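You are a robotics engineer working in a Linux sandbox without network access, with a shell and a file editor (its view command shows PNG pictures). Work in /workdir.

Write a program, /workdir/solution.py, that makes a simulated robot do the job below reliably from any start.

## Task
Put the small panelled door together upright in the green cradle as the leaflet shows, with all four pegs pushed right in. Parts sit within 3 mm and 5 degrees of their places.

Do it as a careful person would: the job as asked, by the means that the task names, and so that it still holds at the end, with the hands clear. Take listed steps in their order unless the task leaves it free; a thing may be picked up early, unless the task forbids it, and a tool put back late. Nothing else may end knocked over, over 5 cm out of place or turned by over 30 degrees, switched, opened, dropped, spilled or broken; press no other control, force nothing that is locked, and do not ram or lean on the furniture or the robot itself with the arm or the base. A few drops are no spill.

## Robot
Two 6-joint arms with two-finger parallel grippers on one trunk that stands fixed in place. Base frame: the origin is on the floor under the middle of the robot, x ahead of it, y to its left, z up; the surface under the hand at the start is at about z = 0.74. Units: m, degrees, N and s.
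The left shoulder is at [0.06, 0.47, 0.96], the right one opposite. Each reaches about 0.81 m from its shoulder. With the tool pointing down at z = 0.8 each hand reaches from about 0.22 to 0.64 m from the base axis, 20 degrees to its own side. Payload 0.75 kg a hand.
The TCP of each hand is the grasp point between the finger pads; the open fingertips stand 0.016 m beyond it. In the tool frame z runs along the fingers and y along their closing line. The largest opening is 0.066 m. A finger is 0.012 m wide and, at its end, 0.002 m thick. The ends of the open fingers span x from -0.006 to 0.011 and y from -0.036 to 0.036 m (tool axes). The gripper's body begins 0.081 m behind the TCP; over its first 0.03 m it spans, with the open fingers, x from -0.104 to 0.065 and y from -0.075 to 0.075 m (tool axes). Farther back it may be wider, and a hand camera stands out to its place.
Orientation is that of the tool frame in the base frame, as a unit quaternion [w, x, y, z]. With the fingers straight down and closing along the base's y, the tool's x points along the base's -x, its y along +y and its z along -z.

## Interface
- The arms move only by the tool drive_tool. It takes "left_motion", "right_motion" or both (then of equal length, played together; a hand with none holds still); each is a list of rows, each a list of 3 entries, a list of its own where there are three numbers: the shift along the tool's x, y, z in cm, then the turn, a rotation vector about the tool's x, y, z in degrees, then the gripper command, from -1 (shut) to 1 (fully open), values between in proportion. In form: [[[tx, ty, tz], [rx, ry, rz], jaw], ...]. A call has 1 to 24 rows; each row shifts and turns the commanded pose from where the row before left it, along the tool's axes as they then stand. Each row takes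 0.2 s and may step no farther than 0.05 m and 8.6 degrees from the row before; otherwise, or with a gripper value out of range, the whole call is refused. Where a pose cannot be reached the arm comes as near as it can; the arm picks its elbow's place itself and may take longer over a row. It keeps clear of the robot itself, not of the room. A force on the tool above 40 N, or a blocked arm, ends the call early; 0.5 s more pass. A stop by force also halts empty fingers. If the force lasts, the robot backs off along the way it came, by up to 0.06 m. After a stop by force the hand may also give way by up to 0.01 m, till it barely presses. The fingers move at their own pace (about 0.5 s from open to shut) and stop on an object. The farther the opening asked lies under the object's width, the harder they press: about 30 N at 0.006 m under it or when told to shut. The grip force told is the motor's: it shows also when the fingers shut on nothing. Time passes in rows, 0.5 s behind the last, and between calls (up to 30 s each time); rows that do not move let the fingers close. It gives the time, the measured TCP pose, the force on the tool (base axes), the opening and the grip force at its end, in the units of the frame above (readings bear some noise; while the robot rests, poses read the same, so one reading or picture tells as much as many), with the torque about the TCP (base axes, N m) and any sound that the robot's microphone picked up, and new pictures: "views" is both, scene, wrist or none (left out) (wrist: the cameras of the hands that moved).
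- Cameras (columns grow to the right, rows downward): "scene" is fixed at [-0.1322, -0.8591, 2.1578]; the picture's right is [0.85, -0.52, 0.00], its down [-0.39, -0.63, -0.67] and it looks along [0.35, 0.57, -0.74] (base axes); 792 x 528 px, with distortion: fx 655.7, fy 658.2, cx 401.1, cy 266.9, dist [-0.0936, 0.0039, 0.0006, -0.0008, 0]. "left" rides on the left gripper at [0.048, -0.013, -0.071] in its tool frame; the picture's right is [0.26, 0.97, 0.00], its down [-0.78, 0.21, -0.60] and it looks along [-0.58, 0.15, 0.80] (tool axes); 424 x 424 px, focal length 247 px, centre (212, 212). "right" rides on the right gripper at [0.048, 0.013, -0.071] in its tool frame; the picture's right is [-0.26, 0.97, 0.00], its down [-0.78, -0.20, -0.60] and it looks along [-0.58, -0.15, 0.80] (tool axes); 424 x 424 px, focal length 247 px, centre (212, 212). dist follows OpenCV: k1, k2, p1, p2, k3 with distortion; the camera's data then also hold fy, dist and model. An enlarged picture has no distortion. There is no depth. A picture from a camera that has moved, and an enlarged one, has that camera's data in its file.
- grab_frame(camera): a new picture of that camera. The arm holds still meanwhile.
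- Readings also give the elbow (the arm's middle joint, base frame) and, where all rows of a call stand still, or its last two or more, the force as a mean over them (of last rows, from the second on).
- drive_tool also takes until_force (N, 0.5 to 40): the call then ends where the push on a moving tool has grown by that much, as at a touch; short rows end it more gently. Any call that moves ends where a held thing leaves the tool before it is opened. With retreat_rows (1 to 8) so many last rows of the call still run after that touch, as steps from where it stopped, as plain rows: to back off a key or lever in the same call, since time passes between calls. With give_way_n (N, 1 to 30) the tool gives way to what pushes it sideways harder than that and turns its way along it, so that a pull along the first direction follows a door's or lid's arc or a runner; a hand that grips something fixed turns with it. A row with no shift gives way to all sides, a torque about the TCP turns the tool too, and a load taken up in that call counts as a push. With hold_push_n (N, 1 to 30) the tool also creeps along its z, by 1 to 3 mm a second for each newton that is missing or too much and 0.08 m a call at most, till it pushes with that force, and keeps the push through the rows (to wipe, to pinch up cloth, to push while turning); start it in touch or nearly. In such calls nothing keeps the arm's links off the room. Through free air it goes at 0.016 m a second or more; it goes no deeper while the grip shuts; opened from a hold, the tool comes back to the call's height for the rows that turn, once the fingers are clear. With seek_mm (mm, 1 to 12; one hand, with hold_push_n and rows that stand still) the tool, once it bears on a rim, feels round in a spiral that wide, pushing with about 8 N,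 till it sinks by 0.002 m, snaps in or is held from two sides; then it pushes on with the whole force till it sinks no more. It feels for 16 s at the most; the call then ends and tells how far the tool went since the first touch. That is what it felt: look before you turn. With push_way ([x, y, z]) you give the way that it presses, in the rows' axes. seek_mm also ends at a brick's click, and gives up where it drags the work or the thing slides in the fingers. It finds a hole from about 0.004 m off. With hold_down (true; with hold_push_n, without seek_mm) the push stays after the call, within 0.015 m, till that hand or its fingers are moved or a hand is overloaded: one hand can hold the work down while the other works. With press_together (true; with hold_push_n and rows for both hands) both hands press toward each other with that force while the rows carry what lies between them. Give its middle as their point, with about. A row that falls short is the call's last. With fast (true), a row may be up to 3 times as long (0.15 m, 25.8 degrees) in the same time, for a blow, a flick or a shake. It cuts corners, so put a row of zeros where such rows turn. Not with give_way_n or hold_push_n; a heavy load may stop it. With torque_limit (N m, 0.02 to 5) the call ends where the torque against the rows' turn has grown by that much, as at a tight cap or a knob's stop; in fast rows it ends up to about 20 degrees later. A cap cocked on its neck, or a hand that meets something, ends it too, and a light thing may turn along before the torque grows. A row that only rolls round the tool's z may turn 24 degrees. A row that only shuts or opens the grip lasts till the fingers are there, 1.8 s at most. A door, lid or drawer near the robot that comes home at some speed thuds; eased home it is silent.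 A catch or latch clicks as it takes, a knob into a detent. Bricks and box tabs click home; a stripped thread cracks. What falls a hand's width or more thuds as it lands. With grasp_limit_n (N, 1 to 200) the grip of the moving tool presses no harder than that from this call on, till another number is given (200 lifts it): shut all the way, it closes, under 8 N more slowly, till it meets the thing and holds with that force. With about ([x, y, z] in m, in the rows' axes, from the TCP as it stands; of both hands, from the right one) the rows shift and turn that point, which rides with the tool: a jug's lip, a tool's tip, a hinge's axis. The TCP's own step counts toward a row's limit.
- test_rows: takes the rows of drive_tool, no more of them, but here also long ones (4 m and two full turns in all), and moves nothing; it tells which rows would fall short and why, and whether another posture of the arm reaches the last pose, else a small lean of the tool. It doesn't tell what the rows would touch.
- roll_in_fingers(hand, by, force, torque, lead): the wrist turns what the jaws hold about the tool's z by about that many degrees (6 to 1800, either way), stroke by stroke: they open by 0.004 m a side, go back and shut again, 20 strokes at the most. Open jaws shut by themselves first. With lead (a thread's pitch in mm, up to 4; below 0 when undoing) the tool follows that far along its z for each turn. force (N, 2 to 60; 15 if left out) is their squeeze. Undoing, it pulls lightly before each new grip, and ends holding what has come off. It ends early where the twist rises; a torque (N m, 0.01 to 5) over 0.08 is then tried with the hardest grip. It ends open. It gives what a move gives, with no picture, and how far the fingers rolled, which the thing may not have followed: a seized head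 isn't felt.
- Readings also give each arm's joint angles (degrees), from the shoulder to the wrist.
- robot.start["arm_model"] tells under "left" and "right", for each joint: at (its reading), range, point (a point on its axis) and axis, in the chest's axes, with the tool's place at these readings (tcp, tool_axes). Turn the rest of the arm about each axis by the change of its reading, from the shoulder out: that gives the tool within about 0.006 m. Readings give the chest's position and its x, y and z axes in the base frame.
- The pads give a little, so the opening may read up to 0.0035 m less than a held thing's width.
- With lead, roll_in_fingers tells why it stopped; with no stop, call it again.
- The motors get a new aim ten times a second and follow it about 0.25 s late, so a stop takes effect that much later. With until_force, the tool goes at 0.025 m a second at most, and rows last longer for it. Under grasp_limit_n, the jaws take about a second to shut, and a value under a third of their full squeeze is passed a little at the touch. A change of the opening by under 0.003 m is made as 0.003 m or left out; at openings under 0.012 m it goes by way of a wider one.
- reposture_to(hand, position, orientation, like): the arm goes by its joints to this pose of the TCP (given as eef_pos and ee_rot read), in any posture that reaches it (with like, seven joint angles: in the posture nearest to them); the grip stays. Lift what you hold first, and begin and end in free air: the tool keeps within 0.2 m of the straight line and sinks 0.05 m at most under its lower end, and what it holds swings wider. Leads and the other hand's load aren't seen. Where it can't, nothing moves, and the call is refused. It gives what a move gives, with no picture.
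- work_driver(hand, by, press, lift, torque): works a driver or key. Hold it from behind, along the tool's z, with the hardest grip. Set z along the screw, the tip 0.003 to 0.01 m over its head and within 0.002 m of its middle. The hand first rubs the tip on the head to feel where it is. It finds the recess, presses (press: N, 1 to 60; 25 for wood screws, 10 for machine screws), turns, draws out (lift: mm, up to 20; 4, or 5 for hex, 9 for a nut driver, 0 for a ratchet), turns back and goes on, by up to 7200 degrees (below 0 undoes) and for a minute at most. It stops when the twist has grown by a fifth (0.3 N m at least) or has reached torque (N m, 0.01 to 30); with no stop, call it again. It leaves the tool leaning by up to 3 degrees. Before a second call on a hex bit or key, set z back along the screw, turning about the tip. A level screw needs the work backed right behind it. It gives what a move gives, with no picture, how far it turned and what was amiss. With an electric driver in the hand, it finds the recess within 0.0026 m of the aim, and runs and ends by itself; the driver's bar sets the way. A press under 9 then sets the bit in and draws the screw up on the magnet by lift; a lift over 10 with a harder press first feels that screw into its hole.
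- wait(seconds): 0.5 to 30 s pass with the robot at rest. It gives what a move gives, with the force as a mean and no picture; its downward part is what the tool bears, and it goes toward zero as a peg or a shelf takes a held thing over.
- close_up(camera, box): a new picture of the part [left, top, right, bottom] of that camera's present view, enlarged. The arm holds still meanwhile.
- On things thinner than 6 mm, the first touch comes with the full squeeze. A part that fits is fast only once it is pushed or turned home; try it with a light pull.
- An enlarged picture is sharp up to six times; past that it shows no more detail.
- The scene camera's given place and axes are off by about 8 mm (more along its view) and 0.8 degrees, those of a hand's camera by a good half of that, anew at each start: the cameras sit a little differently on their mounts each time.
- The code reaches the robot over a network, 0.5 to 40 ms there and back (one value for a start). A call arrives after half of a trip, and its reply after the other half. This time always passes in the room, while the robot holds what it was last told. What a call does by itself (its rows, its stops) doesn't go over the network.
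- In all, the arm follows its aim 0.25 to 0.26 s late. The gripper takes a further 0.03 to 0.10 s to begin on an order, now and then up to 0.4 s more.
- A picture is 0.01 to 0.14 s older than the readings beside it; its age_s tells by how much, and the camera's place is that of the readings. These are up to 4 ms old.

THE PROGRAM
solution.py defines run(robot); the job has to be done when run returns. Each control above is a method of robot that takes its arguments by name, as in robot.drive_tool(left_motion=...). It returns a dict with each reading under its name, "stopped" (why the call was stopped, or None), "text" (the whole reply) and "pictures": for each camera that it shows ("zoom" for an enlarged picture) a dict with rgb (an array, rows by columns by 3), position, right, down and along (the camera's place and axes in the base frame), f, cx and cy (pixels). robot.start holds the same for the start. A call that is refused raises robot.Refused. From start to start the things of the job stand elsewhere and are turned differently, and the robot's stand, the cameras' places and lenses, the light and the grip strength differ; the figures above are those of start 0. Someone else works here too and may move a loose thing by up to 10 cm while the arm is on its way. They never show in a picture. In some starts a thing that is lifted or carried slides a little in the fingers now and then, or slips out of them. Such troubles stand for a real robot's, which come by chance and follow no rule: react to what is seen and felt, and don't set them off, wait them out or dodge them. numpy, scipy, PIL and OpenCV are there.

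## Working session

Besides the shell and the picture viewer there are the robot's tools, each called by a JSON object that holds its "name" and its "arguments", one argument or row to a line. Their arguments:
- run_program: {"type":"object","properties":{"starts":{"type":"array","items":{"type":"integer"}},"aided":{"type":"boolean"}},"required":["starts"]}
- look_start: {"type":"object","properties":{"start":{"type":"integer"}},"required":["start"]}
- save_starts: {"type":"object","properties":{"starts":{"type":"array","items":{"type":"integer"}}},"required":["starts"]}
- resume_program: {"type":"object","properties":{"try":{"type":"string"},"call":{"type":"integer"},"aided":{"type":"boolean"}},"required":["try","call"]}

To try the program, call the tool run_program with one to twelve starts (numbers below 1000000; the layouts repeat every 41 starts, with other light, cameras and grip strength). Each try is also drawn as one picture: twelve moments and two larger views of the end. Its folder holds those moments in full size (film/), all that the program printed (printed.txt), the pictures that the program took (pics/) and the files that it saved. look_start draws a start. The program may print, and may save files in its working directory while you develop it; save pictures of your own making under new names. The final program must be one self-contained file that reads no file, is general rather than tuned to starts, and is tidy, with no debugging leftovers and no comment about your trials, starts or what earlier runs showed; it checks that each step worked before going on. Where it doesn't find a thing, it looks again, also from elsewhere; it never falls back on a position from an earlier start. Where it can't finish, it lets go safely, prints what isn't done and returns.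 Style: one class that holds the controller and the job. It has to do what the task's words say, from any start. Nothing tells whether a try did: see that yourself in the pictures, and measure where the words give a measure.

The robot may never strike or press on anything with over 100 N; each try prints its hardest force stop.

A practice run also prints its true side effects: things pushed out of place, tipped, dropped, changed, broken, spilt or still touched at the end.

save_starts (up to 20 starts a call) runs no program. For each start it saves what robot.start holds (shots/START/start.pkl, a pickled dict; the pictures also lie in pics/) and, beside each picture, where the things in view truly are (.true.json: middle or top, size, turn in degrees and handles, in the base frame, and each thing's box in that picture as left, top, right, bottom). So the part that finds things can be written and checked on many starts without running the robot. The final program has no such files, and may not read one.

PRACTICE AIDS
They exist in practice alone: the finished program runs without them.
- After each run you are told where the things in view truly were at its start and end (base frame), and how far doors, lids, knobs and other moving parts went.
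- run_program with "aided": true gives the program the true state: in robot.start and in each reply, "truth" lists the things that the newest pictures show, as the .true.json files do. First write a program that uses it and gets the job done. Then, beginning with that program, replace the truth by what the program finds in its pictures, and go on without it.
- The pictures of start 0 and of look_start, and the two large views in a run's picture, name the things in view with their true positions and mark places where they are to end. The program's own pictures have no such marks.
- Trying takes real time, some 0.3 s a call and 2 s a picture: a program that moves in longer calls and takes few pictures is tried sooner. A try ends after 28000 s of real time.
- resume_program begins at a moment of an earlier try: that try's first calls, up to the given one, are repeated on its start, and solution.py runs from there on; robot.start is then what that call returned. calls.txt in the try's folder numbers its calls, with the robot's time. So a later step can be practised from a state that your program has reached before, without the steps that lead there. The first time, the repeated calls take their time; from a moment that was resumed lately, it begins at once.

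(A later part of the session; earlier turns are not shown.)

```bash
cd /workdir; ls -la . dev runs shots | head -120; cat dev/lib0.py dev/kin.py dev/look.py
```

```text
.:
total 968
drwxr-xr-x  7 agent agent   4096 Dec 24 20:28 .
drwxr-xr-x 22 root  root    4096 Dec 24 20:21 ..
drwxr-xr-x  2 agent agent   4096 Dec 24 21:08 dev
-rw-r--r--  1 agent agent   1104 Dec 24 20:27 lay.py
-rw-r--r--  1 agent agent 950219 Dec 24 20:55 m.png
drwxr-xr-x  2 agent agent   4096 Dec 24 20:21 pics
drwxr-xr-x 10 agent agent   4096 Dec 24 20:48 runs
drwxr-xr-x 22 agent agent   4096 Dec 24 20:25 shots
-rw-r--r--  1 agent agent   7196 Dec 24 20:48 solution.py
drwxr-xr-x  3 agent agent   4096 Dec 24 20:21 start0

dev:
total 123620
drwxr-xr-x 2 agent agent      4096 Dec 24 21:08 .
drwxr-xr-x 7 agent agent      4096 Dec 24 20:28 ..
-rw-r--r-- 1 agent agent 126412381 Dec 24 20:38 ba.pk
-rw-r--r-- 1 agent agent      3031 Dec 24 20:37 ba.py
-rw-r--r-- 1 agent agent      4663 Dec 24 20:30 base.py
-rw-r--r-- 1 agent agent     52369 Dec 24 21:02 cal.pk
-rw-r--r-- 1 agent agent      1339 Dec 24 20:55 cal1.py
-rw-r--r-- 1 agent agent      8491 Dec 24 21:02 cal1.txt
-rw-r--r-- 1 agent agent      1782 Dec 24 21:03 cal2.py
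-rw-r--r-- 1 agent agent      1173 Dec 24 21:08 cal3.py
-rw-r--r-- 1 agent agent       921 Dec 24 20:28 e1.py
-rw-r--r-- 1 agent agent       462 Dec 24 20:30 e2.py
-rw-r--r-- 1 agent agent      1918 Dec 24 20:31 e3.py
-rw-r--r-- 1 agent agent       797 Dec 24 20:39 e4.py
-rw-r--r-- 1 agent agent      1011 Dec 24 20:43 e5.py
-rw-r--r-- 1 agent agent      2533 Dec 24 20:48 e6.py
-rw-r--r-- 1 agent agent      3251 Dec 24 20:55 fb.py
-rw-r--r-- 1 agent agent       789 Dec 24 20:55 he.pk
-rw-r--r-- 1 agent agent      1062 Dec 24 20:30 kin.py
-rw-r--r-- 1 agent agent      2744 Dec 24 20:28 lib0.py
-rw-r--r-- 1 agent agent       857 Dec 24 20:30 look.py
-rw-r--r-- 1 agent agent      2001 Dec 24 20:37 model0.py
-rw-r--r-- 1 agent agent       776 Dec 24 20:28 mont.py
-rw-r--r-- 1 agent agent       435 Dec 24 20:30 t1.py
-rw-r--r-- 1 agent agent       725 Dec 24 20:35 t2.py
-rw-r--r-- 1 agent agent       493 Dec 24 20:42 t3.py
-rw-r--r-- 1 agent agent      7674 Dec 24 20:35 vis0.py

runs:
total 40
drwxr-xr-x 10 agent agent 4096 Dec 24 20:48 .
drwxr-xr-x  7 agent agent 4096 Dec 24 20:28 ..
drwxr-xr-x  4 agent agent 4096 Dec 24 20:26 002_start0
drwxr-xr-x  4 agent agent 4096 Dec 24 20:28 003_start0
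drwxr-xr-x  4 agent agent 4096 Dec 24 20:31 004_start0
drwxr-xr-x  4 agent agent 4096 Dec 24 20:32 005_start0
drwxr-xr-x  4 agent agent 4096 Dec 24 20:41 006_start0
drwxr-xr-x  4 agent agent 4096 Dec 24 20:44 007_start0
drwxr-xr-x  4 agent agent 4096 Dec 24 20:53 008_start2
drwxr-xr-x  4 agent agent 4096 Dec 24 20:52 008_start5

shots:
total 88
drwxr-xr-x 22 agent agent 4096 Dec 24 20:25 .
drwxr-xr-x  7 agent agent 4096 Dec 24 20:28 ..
drwxr-xr-x  3 agent agent 4096 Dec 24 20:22 0
drwxr-xr-x  3 agent agent 4096 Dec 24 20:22 1
drwxr-xr-x  3 agent agent 4096 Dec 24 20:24 10
drwxr-xr-x  3 agent agent 4096 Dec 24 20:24 11
drwxr-xr-x  3 agent agent 4096 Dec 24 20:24 12
drwxr-xr-x  3 agent agent 4096 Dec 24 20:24 13
drwxr-xr-x  3 agent agent 4096 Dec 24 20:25 14
drwxr-xr-x  3 agent agent 4096 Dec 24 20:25 15
drwxr-xr-x  3 agent agent 4096 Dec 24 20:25 16
drwxr-xr-x  3 agent agent 4096 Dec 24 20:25 17
drwxr-xr-x  3 agent agent 4096 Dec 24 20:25 18
drwxr-xr-x  3 agent agent 4096 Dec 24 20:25 19
drwxr-xr-x  3 agent agent 4096 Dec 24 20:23 2
drwxr-xr-x  3 agent agent 4096 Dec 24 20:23 3
drwxr-xr-x  3 agent agent 4096 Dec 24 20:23 4
drwxr-xr-x  3 agent agent 4096 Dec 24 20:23 5
drwxr-xr-x  3 agent agent 4096 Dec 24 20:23 6
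drwxr-xr-x  3 agent agent 4096 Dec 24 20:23 7
drwxr-xr-x  3 agent agent 4096 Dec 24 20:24 8
drwxr-xr-x  3 agent agent 4096 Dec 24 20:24 9
import numpy as np, pickle, time
from PIL import Image
from scipy.spatial.transform import Rotation as Rot
np.set_printoptions(precision=4,suppress=True,linewidth=200)
DOWN=np.array([[-1.,0,0],[0,1,0],[0,0,-1]])
def rx(a): return Rot.from_euler('x',a,degrees=True).as_matrix()
def ry(a): return Rot.from_euler('y',a,degrees=True).as_matrix()
def rz(a): return Rot.from_euler('z',a,degrees=True).as_matrix()
def q2R(q): return Rot.from_quat([q[1],q[2],q[3],q[0]]).as_matrix()
def R2q(R):
    q=Rot.from_matrix(R).as_quat(); return [float(q[3]),float(q[0]),float(q[1]),float(q[2])]
def rv(R): return Rot.from_matrix(R).as_rotvec(degrees=True)
class B:
    def __init__(s,robot):
        s.r=robot; s.last=dict(robot.start); s.jaw={'left':1.,'right':1.}
        s.cmd={h:s.pose(h) for h in ('left','right')}; s.n=0; s.log=[]
    def pose(s,h): return np.array(s.last[h+'_eef_pos']),q2R(s.last[h+'_ee_rot'])
    def rows(s,h,p,R,jaw,step=0.04,dstep=8.0,nmin=1):
        p0,R0=s.cmd[h]; p=np.array(p,float)
        w=rv(R0.T@R); n=max(nmin,int(np.ceil(np.linalg.norm(p-p0)/step)),int(np.ceil(np.linalg.norm(w)/dstep)))
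        out=[];Rc=R0
        for i in range(n):
            out.append([(Rc.T@(p-p0)/n*100).tolist(),(w/n).tolist(),float(jaw)])
            Rc=Rc@Rot.from_rotvec(w/n,degrees=True).as_matrix()
        return out
    def go(s,h,p,R=None,jaw=None,step=0.04,dstep=8.0,nmin=1,still=0,quiet=False,**kw):
        if jaw is not None: s.jaw[h]=jaw
        if R is None: R=s.cmd[h][1]
        if p is None: p=s.cmd[h][0]
        rows=s.rows(h,p,R,s.jaw[h],step,dstep,nmin)+[[[0,0,0],[0,0,0],s.jaw[h]]]*still
        for i in range(0,len(rows),24):
            r=s.r.drive_tool(**{h+'_motion':rows[i:i+24]},**kw); s.last.update(r)
            if r['stopped']: print('STOP',r['text']); break
        s.cmd[h]=(np.array(p,float),R)
        pm,Rm=s.pose(h)
        if not quiet: print(h,'t',r['t'],'cmd',np.array(p),'err mm',((pm-p)*1000).round(1),'deg',rv(Rm@R.T).round(2),'F',r.get(h+'_force'),'w',r.get(h+'_grip_width'),'q',r.get(h+'_joint angles'))
        return r
    def snap(s,cam,name,box=None):
        if box is None: r=s.r.grab_frame(camera=cam); pic=r['pictures'][cam]
        else: r=s.r.close_up(camera=cam,box=[int(b) for b in box]); pic=r['pictures']['zoom']
        Image.fromarray(pic['rgb']).save(name+'.png')
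        d=dict(pic); d['state']={k:v for k,v in s.last.items() if k not in('pictures','text','arm_model')}; d['truth']=r.get('truth'); d['cam']=cam; d['cmd']=dict(s.cmd)
        pickle.dump(d,open(name+'.pkl','wb'))
        return pic
def proj(pic,P):
    d=np.atleast_2d(P)-pic['position']
    z=d@pic['along']
    return np.stack([pic['cx']+pic['f']*(d@pic['right'])/z,pic['cy']+pic['f']*(d@pic['down'])/z],-1)
SH={'left':np.array([0.06,0.47,0.96]),'right':np.array([0.06,-0.47,0.96])}
L1,L2,L3,A1=0.3059,0.3,0.1997,11.31
def fk(h,q):
    sg=-1 if h=='left' else 1
    R=rz(sg*q[0]); R1=R@ry(q[1]+A1); e=SH[h]+R1[:,2]*L1
    R2=R@ry(q[1]+q[3]); w=e+R2[:,2]*L2
    R3=R2@rz(sg*q[4])@ry(q[5])@rz(sg*q[6])
    return w+R3[:,2]*L3,R3,e,w
def ik(h,p,R,flip=False):
    sg=-1 if h=='left' else 1
    w=np.array(p)-R[:,2]*L3-SH[h]; d=np.linalg.norm(w)
    if d>L1+L2: return None,d
    q0=np.degrees(np.arctan2(w[1],w[0])); r=np.hypot(w[0],w[1])
    el=np.degrees(np.arccos((d*d-L1*L1-L2*L2)/(2*L1*L2)))
    a=np.degrees(np.arctan2(r,w[2]))-np.degrees(np.arctan2(L2*np.sin(np.radians(el)),L1+L2*np.cos(np.radians(el))))
    q1=a-A1; q3=el+A1
    M=(rz(q0)@ry(q1+q3)).T@R
    q5=np.degrees(np.arccos(np.clip(M[2,2],-1,1))); s=-1 if flip else 1
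    q4=np.degrees(np.arctan2(s*M[1,2],s*M[0,2])); q6=np.degrees(np.arctan2(s*M[2,1],-s*M[2,0]))
    return np.array([sg*q0,q1,0,q3,sg*q4,s*q5,sg*q6]),d
CAMP={'left':np.array([0.048,-0.013,-0.071]),'right':np.array([0.048,0.013,-0.071])}
def camrot(h):
    s=1 if h=='left' else -1
    M=np.array([[0.256*s,0.9666,0],[-0.776,0.205*s,-0.5965],[-0.5765,0.1535*s,0.8026]]).T
    U,_,V=np.linalg.svd(M); return U@V
def lookpose(h,c,t,down=(0,0,1)):
    c=np.array(c,float); a=np.array(t)-c; a/=np.linalg.norm(a)
    r=np.cross(down,a); r/=np.linalg.norm(r); d=np.cross(a,r)
    R=np.stack([r,d,a],1)@camrot(h).T
    return c-R@CAMP[h],R
def golook(b,h,c,t,down=(0,0,1),rep=False):
    p,R=lookpose(h,c,t,down); q,d=ik(h,p,R)
    print('look',p,None if q is None else q.round(0),round(d,3))
    if q is None: return False
    b.go(h,p,R,still=2); return True
def zoomat(b,h,name,P,half):
    R=b.pose(h)[1]; C=R@camrot(h); d=C.T@(np.array(P)-b.pose(h)[0]-R@CAMP[h])
    u,v=212+246.9*d[:2]/d[2]; u=np.clip(u,half,424-half); v=np.clip(v,half,424-half)
    b.snap(h,name,[u-half,v-half,u+half,v+half])
```

```bash
cd /workdir; cat dev/vis0.py dev/model0.py; cat dev/e6.py
```

```text
import numpy as np, cv2, pickle
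from scipy.spatial.transform import Rotation as Rot
def T_(R=None,p=None):
    T=np.eye(4)
    if R is not None: T[:3,:3]=R
    if p is not None: T[:3,3]=p
    return T
def inv(T): return T_(T[:3,:3].T,-T[:3,:3].T@T[:3,3])
def ap(T,P): return P@T[:3,:3].T+T[:3,3]
def ex(v): return T_(Rot.from_rotvec(v[3:]).as_matrix(),v[:3])
class Shape:
    def __init__(s,add,cut=(),rings=()):
        add=np.array(add,float).reshape(-1,3,2); cut=np.array(cut,float).reshape(-1,3,2)
        al=np.concatenate([add,cut]); g=[np.unique(al[:,k].round(6)) for k in range(3)]
        mid=np.stack(np.meshgrid(*[(a[1:]+a[:-1])/2 for a in g],indexing='ij'),-1)
        ins=lambda B:((mid[...,None,:]>B[:,:,0])&(mid[...,None,:]<B[:,:,1])).all(-1).any(-1)
        occ=ins(add)&~ins(cut); E=[]; K=[]
        for k in range(3):
            i,j=(k+1)%3,(k+2)%3
            o=np.pad(occ.transpose(i,j,k),1).astype(int)
            n=o[1:,1:]+o[1:,:-1]+o[:-1,1:]+o[:-1,:-1]
            for kind in (1,3):
                d=np.diff((n==kind).astype(int),axis=2)
                for (a,b,c),(_,_,e) in zip(np.argwhere(d==1),np.argwhere(d==-1)):
                    p=np.zeros((2,3)); p[:,i]=g[i][a]; p[:,j]=g[j][b]; p[:,k]=g[k][c],g[k][e]; E.append(p); K.append(kind)
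        for c,k,r in rings:
            a=np.linspace(0,2*np.pi,17); P=np.tile(np.array(c,float),(17,1)); P[:,(k+1)%3]+=r*np.cos(a); P[:,(k+2)%3]+=r*np.sin(a)
            E+=list(np.stack([P[:-1],P[1:]],1)); K+=[0]*16
        s.edges=np.array(E); s.kind=np.array(K); B=[]; left=occ.copy()
        for a in np.argwhere(occ):
            if not left[tuple(a)]: continue
            lo=a.copy(); hi=a+1
            for k in (2,1,0):
                while hi[k]<occ.shape[k]:
                    h=hi.copy(); h[k]+=1
                    if not occ[lo[0]:h[0],lo[1]:h[1],lo[2]:h[2]].all(): break
                    hi=h
            left[lo[0]:hi[0],lo[1]:hi[1],lo[2]:hi[2]]=False
            B.append([[g[k][lo[k]],g[k][hi[k]]] for k in range(3)])
        s.boxes=np.array(B)
class View:
    def __init__(s,pic):
        s.f=pic['f']; s.fy=pic.get('fy',pic['f']); s.c=np.array([pic['cx'],pic['cy']])-0.5; s.rgb=pic['rgb']
        if pic.get('dist') is not None:
            Km=np.array([[s.f,0,s.c[0]],[0,s.fy,s.c[1]],[0,0,1]]); Kn=Km.copy(); Kn[1,1]=s.f
            s.rgb=cv2.undistort(s.rgb,Km,np.array(pic['dist'],float),None,Kn)
        R=np.stack([pic['right'],pic['down'],pic['along']],1); U,_,V=np.linalg.svd(R)
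        s.T=T_(U@V,np.array(pic['position'])*1000)
        s.h,s.w=s.rgb.shape[:2]
        s.img=cv2.GaussianBlur(np.log(s.rgb.astype(np.float32)+20),(0,0),0.7)
    def px(s,P): return s.c+s.f*P[...,:2]/P[...,2:]
def hidden(P,bodies):
    hid=np.zeros(len(P),bool)
    for sh,T in bodies:
        Ti=inv(T); o=Ti[:3,3]; d=P@Ti[:3,:3].T; d[np.abs(d)<1e-9]=1e-9
        a=(sh.boxes[:,:,0]+.03-o)/d[:,None]; b=(sh.boxes[:,:,1]-.03-o)/d[:,None]
        t0=np.minimum(a,b).max(2); t1=np.maximum(a,b).min(2)
        hid|=((t0<t1)&(t1>0)&(t0<1)).any(1)
    return hid
def samples(v,bodies,step=6):
    """bodies: (shape, pose in camera). returns body idx, edge idx, fraction"""
    out=[]
    for bi,(sh,T) in enumerate(bodies):
        E=ap(T,sh.edges); lo=np.zeros(len(E)); hi=np.ones(len(E))
        for n in ([v.f,0,v.c[0]-3],[-v.f,0,v.w-4-v.c[0]],[0,v.f,v.c[1]-3],[0,-v.f,v.h-4-v.c[1]]):
            a,b=(E@np.array(n)).T; t=a/np.where(a==b,1e-9,a-b)
            lo=np.where(a<0,np.maximum(lo,np.where(b<0,2,t)),lo); hi=np.where((b<0)&(a>=0),np.minimum(hi,t),hi)
        for e in np.flatnonzero(hi>lo):
            A=E[e,0]+lo[e]*(E[e,1]-E[e,0]); B=E[e,0]+hi[e]*(E[e,1]-E[e,0])
            L=np.linalg.norm(v.px(A)-v.px(B)); n=int(L/step+0.5)
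            if n==0: continue
            u=(np.arange(n)+.5)/n; u=u*A[2]/(u*A[2]+(1-u)*B[2])
            out.append(np.stack([np.full(n,bi),np.full(n,e),lo[e]+u*(hi[e]-lo[e])],1))
    if not out: return np.zeros((0,3))
    S=np.concatenate(out); P,_=points(S,bodies)
    return S[~hidden(P,bodies)]
def points(S,bodies):
    P=np.zeros((len(S),3)); D=P.copy()
    for bi,(sh,T) in enumerate(bodies):
        m=S[:,0]==bi
        if not m.any(): continue
        E=sh.edges[S[m,1].astype(int)]; d=E[:,1]-E[:,0]
        P[m]=ap(T,E[:,0]+d*S[m,2:]); D[m]=d@T[:3,:3].T
    return P,D
def normals(P,D):
    t=D[:,:2]*P[:,2:]-P[:,:2]*D[:,2:]; t/=np.linalg.norm(t,axis=1,keepdims=True)+1e-12
    return np.stack([-t[:,1],t[:,0]],1)
def profile(v,uv,n,r):
    k=np.arange(-r-1,r+2); t=np.stack([n[:,1],-n[:,0]],1); acc=0
    for a in (-2,-1,0,1,2):
        q=(uv[:,None]+k[:,None]*n[:,None]+a*t[:,None]).astype(np.float32)
        acc=acc+cv2.remap(v.img,q[...,0],q[...,1],cv2.INTER_LINEAR,borderMode=cv2.BORDER_REPLICATE)
    return np.linalg.norm(acc[:,2:]-acc[:,:-2],axis=2)/10
def search(v,uv,n,r,thr=0.02):
    g=profile(v,uv,n,r+1); k=np.arange(-r,r+1); c=g[:,1:-1]
    pk=(c>=g[:,:-2])&(c>g[:,2:])&(c>thr)
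    sc=pk*np.sqrt(np.minimum(c,0.3))*np.exp(-.5*(k/(0.6*r))**2); i=sc.argmax(1); a=np.arange(len(i))
    l,m,h=g[a,i],g[a,i+1],g[a,i+2]
    return k[i]+0.5*(l-h)/np.minimum(l-2*m+h,-1e-9),sc.max(1)>0,m
def draw(v,bodies,scale=1,rot=True,step=3):
    im=cv2.resize(v.rgb,None,fx=scale,fy=scale,interpolation=cv2.INTER_CUBIC).copy()
    S=samples(v,bodies,step); uv=(v.px(points(S,bodies)[0])+.5)*scale-.5
    for u in uv: cv2.circle(im,tuple((u*16).round().astype(int).tolist()),8,(0,255,255),-1,cv2.LINE_AA,4)
    return im[::-1,::-1].copy() if rot and v.w==v.h else im
def coarse(v,bodies,deg=7):
    """best turn of the camera"""
    S=samples(v,bodies,5); P,D=points(S,bodies)
    gx=cv2.Sobel(v.img,cv2.CV_32F,1,0)/8; gy=cv2.Sobel(v.img,cv2.CV_32F,0,1)/8
    M=[]
    for a in np.arange(8)*np.pi/8:
        g=np.linalg.norm(gx*np.cos(a)+gy*np.sin(a),axis=2); o=np.linalg.norm(-gx*np.sin(a)+gy*np.cos(a),axis=2)
        g=np.minimum(np.maximum(g-o,0),0.08).astype(np.float32); M.append(cv2.GaussianBlur(cv2.dilate(g,np.ones((3,3))),(0,0),1.5))
    M=np.array(M); n=normals(P,D); ai=np.round(np.arctan2(n[:,1],n[:,0])/(np.pi/8)).astype(int)%8
    st=2.0/v.f; r=np.arange(-np.radians(deg),np.radians(deg),st); best=(-1,)
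    for c in np.radians(np.arange(-deg*.7,deg*.7+.1,1)):
        W=np.stack(np.meshgrid(r,r,[c]),-1).reshape(-1,3); R=Rot.from_rotvec(W).as_matrix()
        uv=v.px(np.einsum('rij,nj->rni',R,P)).round().astype(int)
        ok=(uv[...,0]>=0)&(uv[...,0]<v.w)&(uv[...,1]>=0)&(uv[...,1]<v.h)
        sc=(M[ai,uv[...,1].clip(0,v.h-1),uv[...,0].clip(0,v.w-1)]*ok).mean(1); i=sc.argmax()
        if sc[i]>best[0]: best=(sc[i],R[i])
    return T_(best[1])
def refine(views,bodies,X,radii=(8,6,4,3,2,2),sig=(15,0.1)):
    """views: (view, pose of first camera in this camera); bodies in world; X world in first camera"""
    X0=X.copy()
    for r in radii:
        Js=[];rs=[];ws=[]
        for v,A in views:
            bs=[(sh,A@X@T) for sh,T in bodies]; S=samples(v,bs)
            if len(S)==0: continue
            P,D=points(S,bs); n=normals(P,D); rr=int(r*(v.f/views[0][0].f)**.7)
            d,ok,g=search(v,v.px(P),n,rr)
            a=np.concatenate([n,-(n*P[:,:2]).sum(1,keepdims=True)/P[:,2:]],1)*v.f/P[:,2:]
            a=a@A[:3,:3]; P0=ap(inv(A),P)
            Js.append(np.concatenate([a,np.cross(P0,a)],1)[ok]/rr); rs.append(d[ok]/rr)
        J=np.concatenate(Js); d=np.concatenate(rs); x=np.zeros(6)
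        Dl=X@inv(X0); x0=np.r_[Dl[:3,3],Rot.from_matrix(Dl[:3,:3]).as_rotvec()]; Pr=np.diag(1/np.repeat(sig,3)**2)
        for it in range(6):
            e=d-J@x; w=1/(1+(e/0.25)**2)**2*16
            x=np.linalg.solve(J.T@(J*w[:,None])+Pr,J.T@(w*d)-Pr@x0)
        X=ex(x)@X
    return X,np.mean(np.abs(e)<0.4)
from vis0 import *
P0=dict(cw=35,cl=145,ch=75,cf=50,pf=10.5,pb=10.5,pl=125.5,pz=40,
 tt=3.25,g=3.75,gd=8,sh=89,nt=98,hr=4.2,hy=107,bh=44,th=36,bhz=22,thz=18,
 sg=3.75,sgd=8,sw=18,st=10,ss=36,shz=192,mg=3.75,mgd=8,mt=3.4,mz=8,mw=15,mtw=7,
 sx0=20,sx1=60,sy0=175,sy1=385,sz=35,px0=-50,px1=70,py0=-350,py1=-190,pzz=35,kx0=-105,kx1=-75,ky0=165,ky1=355,kz=14,
 bx0=-210,bx1=110,by=390,fx0=-48,fy=100,fz=10,ey=158,ex_=25,rl=125,sl=210,ml=146,mst=10,pt=3.5,pw=22.5,ph=146,rt=10)
def model(p):
    class O: pass
    o=O(); o.__dict__.update(p); B={}
    def put(n,sh,x,y,z=0): B[n]=(sh,T_(None,[x,y,z]))
    put('board',Shape([[o.bx0,o.bx1,-o.by,o.by,-18,0]]),0,0)
    put('srack',Shape([[o.sx0,o.sx1,o.sy0,o.sy1,0,o.sz]]),0,0)
    put('prack',Shape([[o.px0,o.px1,o.py0,o.py1,0,o.pzz]]),0,0)
    put('krack',Shape([[o.kx0,o.kx1,o.ky0,o.ky1,0,o.kz]]),0,0)
    put('stop',Shape([[o.fx0,-35.5,-o.fy,o.fy,0,o.fz],[-o.ex_,o.ex_,145.5,o.ey,0,o.fz],[-o.ex_,o.ex_,-o.ey,-145.5,0,o.fz]]),0,0)
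    put('cradle',Shape([[-o.cw,o.cw,-o.cl,o.cl,0,o.cf],[o.pb,o.cw,-o.cl,o.cl,0,o.ch]],[[-o.pf,o.pb,-o.pl,o.pl,o.pz,100]]),0,0)
    put('brail',Shape([[-o.rt,o.rt,-o.sh,o.sh,0,o.bh],[-o.tt,o.tt,-o.rl,o.rl,0,o.bh]],[[-o.g,o.g,-o.nt,o.nt,o.bh-o.gd,50]],[([-o.tt,s*o.hy,o.bhz],0,o.hr) for s in(1,-1)]),-100,0)
    put('trail',Shape([[-o.rt,o.rt,-o.sh,o.sh,0,o.th],[-o.tt,o.tt,-o.rl,o.rl,0,o.th]],[[-o.g,o.g,-o.nt,o.nt,-1,o.gd]],[([-o.tt,s*o.hy,o.thz],0,o.hr) for s in(1,-1)]),-165,0)
    st=Shape([[-o.st,o.st,-o.sw,o.sw,0,o.sl]],[[-o.sg,o.sg,-20,20,210-o.ss,211],[-o.sg,o.sg,-20,20,-1,44],[-o.sg,o.sg,-20,-o.sw+o.sgd,-1,211],[-o.sg,o.sg,o.sw-o.sgd,20,-1,211]],[([-o.st,0,o.shz],0,o.hr)])
    put('s1',st,40,350); put('s2',st,40,275)
    put('mun',Shape([[-o.st,-o.mg,-o.mw,o.mw,o.mz,146-o.mz],[o.mg,o.st,-o.mw,o.mw,o.mz,146-o.mz],[-o.mg,o.mg,-o.mtw,o.mtw,0,o.ml]]),40,205)
    pn=Shape([[-o.pt,o.pt,-o.pw,o.pw,0,o.ph]])
    for i,(x,y) in enumerate([(-30,-225),(-30,-315),(50,-225),(50,-315)]): put(f'p{i}',pn,x,y)
    return B
def gojoint(b,h,q,log):
    q0=np.array(b.last[h+'_joint angles']); p0,R0=b.cmd[h]
    qc,_=ik(h,p0,R0,flip=q0[5]<0)
    for j in (4,6): qc[j]+=360*np.round((q0[j]-qc[j])/360)
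    n=2
    while True:
        P=[fk(h,qc+(q-qc)*t)[:2] for t in np.linspace(0,1,n+1)]
        if all(np.linalg.norm(a[0]-c[0])<0.04 and np.linalg.norm(rv(a[1].T@c[1]))<8 for a,c in zip(P,P[1:])): break
        n+=1
    rows=[[(a[1].T@(c[0]-a[0])*100).tolist(),rv(a[1].T@c[1]).tolist(),b.jaw[h]] for a,c in zip(P,P[1:])]
    for i in range(0,len(rows),24):
        r=b.r.drive_tool(**{h+'_motion':rows[i:i+24]}); b.last.update(r)
        if r['stopped']: print(r['stopped'])
    b.cmd[h]=P[-1]
    log.append((h,qc,q.copy(),{k:v for k,v in r.items() if k.startswith(h) or k=='t'}))
def run(robot):
    b=B(robot); log=[]; rng=np.random.default_rng(1)
    bd=np.array([t for t in robot.start['truth'] if 'cradle' in t['name']][0]['centre'])
    b.go('right',[0.28,-0.45,1.1],DOWN,quiet=True)
    for h,s in (('left',1),('right',-1)):
        b.go(h,[0.30,0.35*s,1.13],DOWN,quiet=True); n=0
        while n<22:
            p=np.array([rng.uniform(0.3,0.55),s*rng.uniform(-0.1,0.35),rng.uniform(1.04,1.15)])
            R=Rot.from_rotvec(rng.normal(size=3)*[30,30,0],degrees=True).as_matrix()@rz(rng.uniform(-120,120))@DOWN
            q,d=ik(h,p,R)
            if q is None or d>0.595 or abs(q[6])>165 or abs(q[4])>110 or not 25<q[5]<118 or q[1]>66 or R[2,2]>-0.4: continue
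            C=R@camrot(h); c=p+R@CAMP[h]; u=C.T@(bd+[-0.05,0.08*s,0]-c)
            if u[2]<0 or abs(u[0]/u[2])>0.4 or not -0.7<u[1]/u[2]<0.1: continue
            gojoint(b,h,q,log)
            for k in range(2):
                q=q+rng.choice([-1,1],7)*np.array([1.5,2.2,0,1.8,2,2,2]); gojoint(b,h,q,log)
            b.go(h,None,quiet=True)
            b.snap(h,f'cal_{h}{n:02d}'); n+=1
        gojoint(b,h,ik(h,[0.30,0.35*s,1.13],DOWN)[0],log)
        for j in (1,0.5,0,-0.5,-0.8,-1):
            b.go(h,None,jaw=j,still=4,quiet=True); b.snap(h,f'jaw_{h}{j}'); b.snap(h,f'jawz_{h}{j}',[106,106,318,318]); print(j,b.last[h+'_grip_width'],b.last[h+'_grasp_force'])
        b.go(h,[0.28,0.45*s,1.1],DOWN,jaw=1,quiet=True)
    pickle.dump(log,open('log.pk','wb'))
    h='right'; sc=robot.start['pictures']['scene']
    for i,roll in enumerate((0,-90,-180)):
        for jaw in (1,-1):
            b.go(h,[0.33,0.08,1.12],rx(90)@rz(roll)@DOWN,jaw=jaw,still=3)
            p,R=b.pose(h); u,v=proj(sc,p-R[:,2]*0.1)[0]
            b.snap('scene',f'hand{i}{jaw}',[u-150,v-100,u+150,v+100])
```

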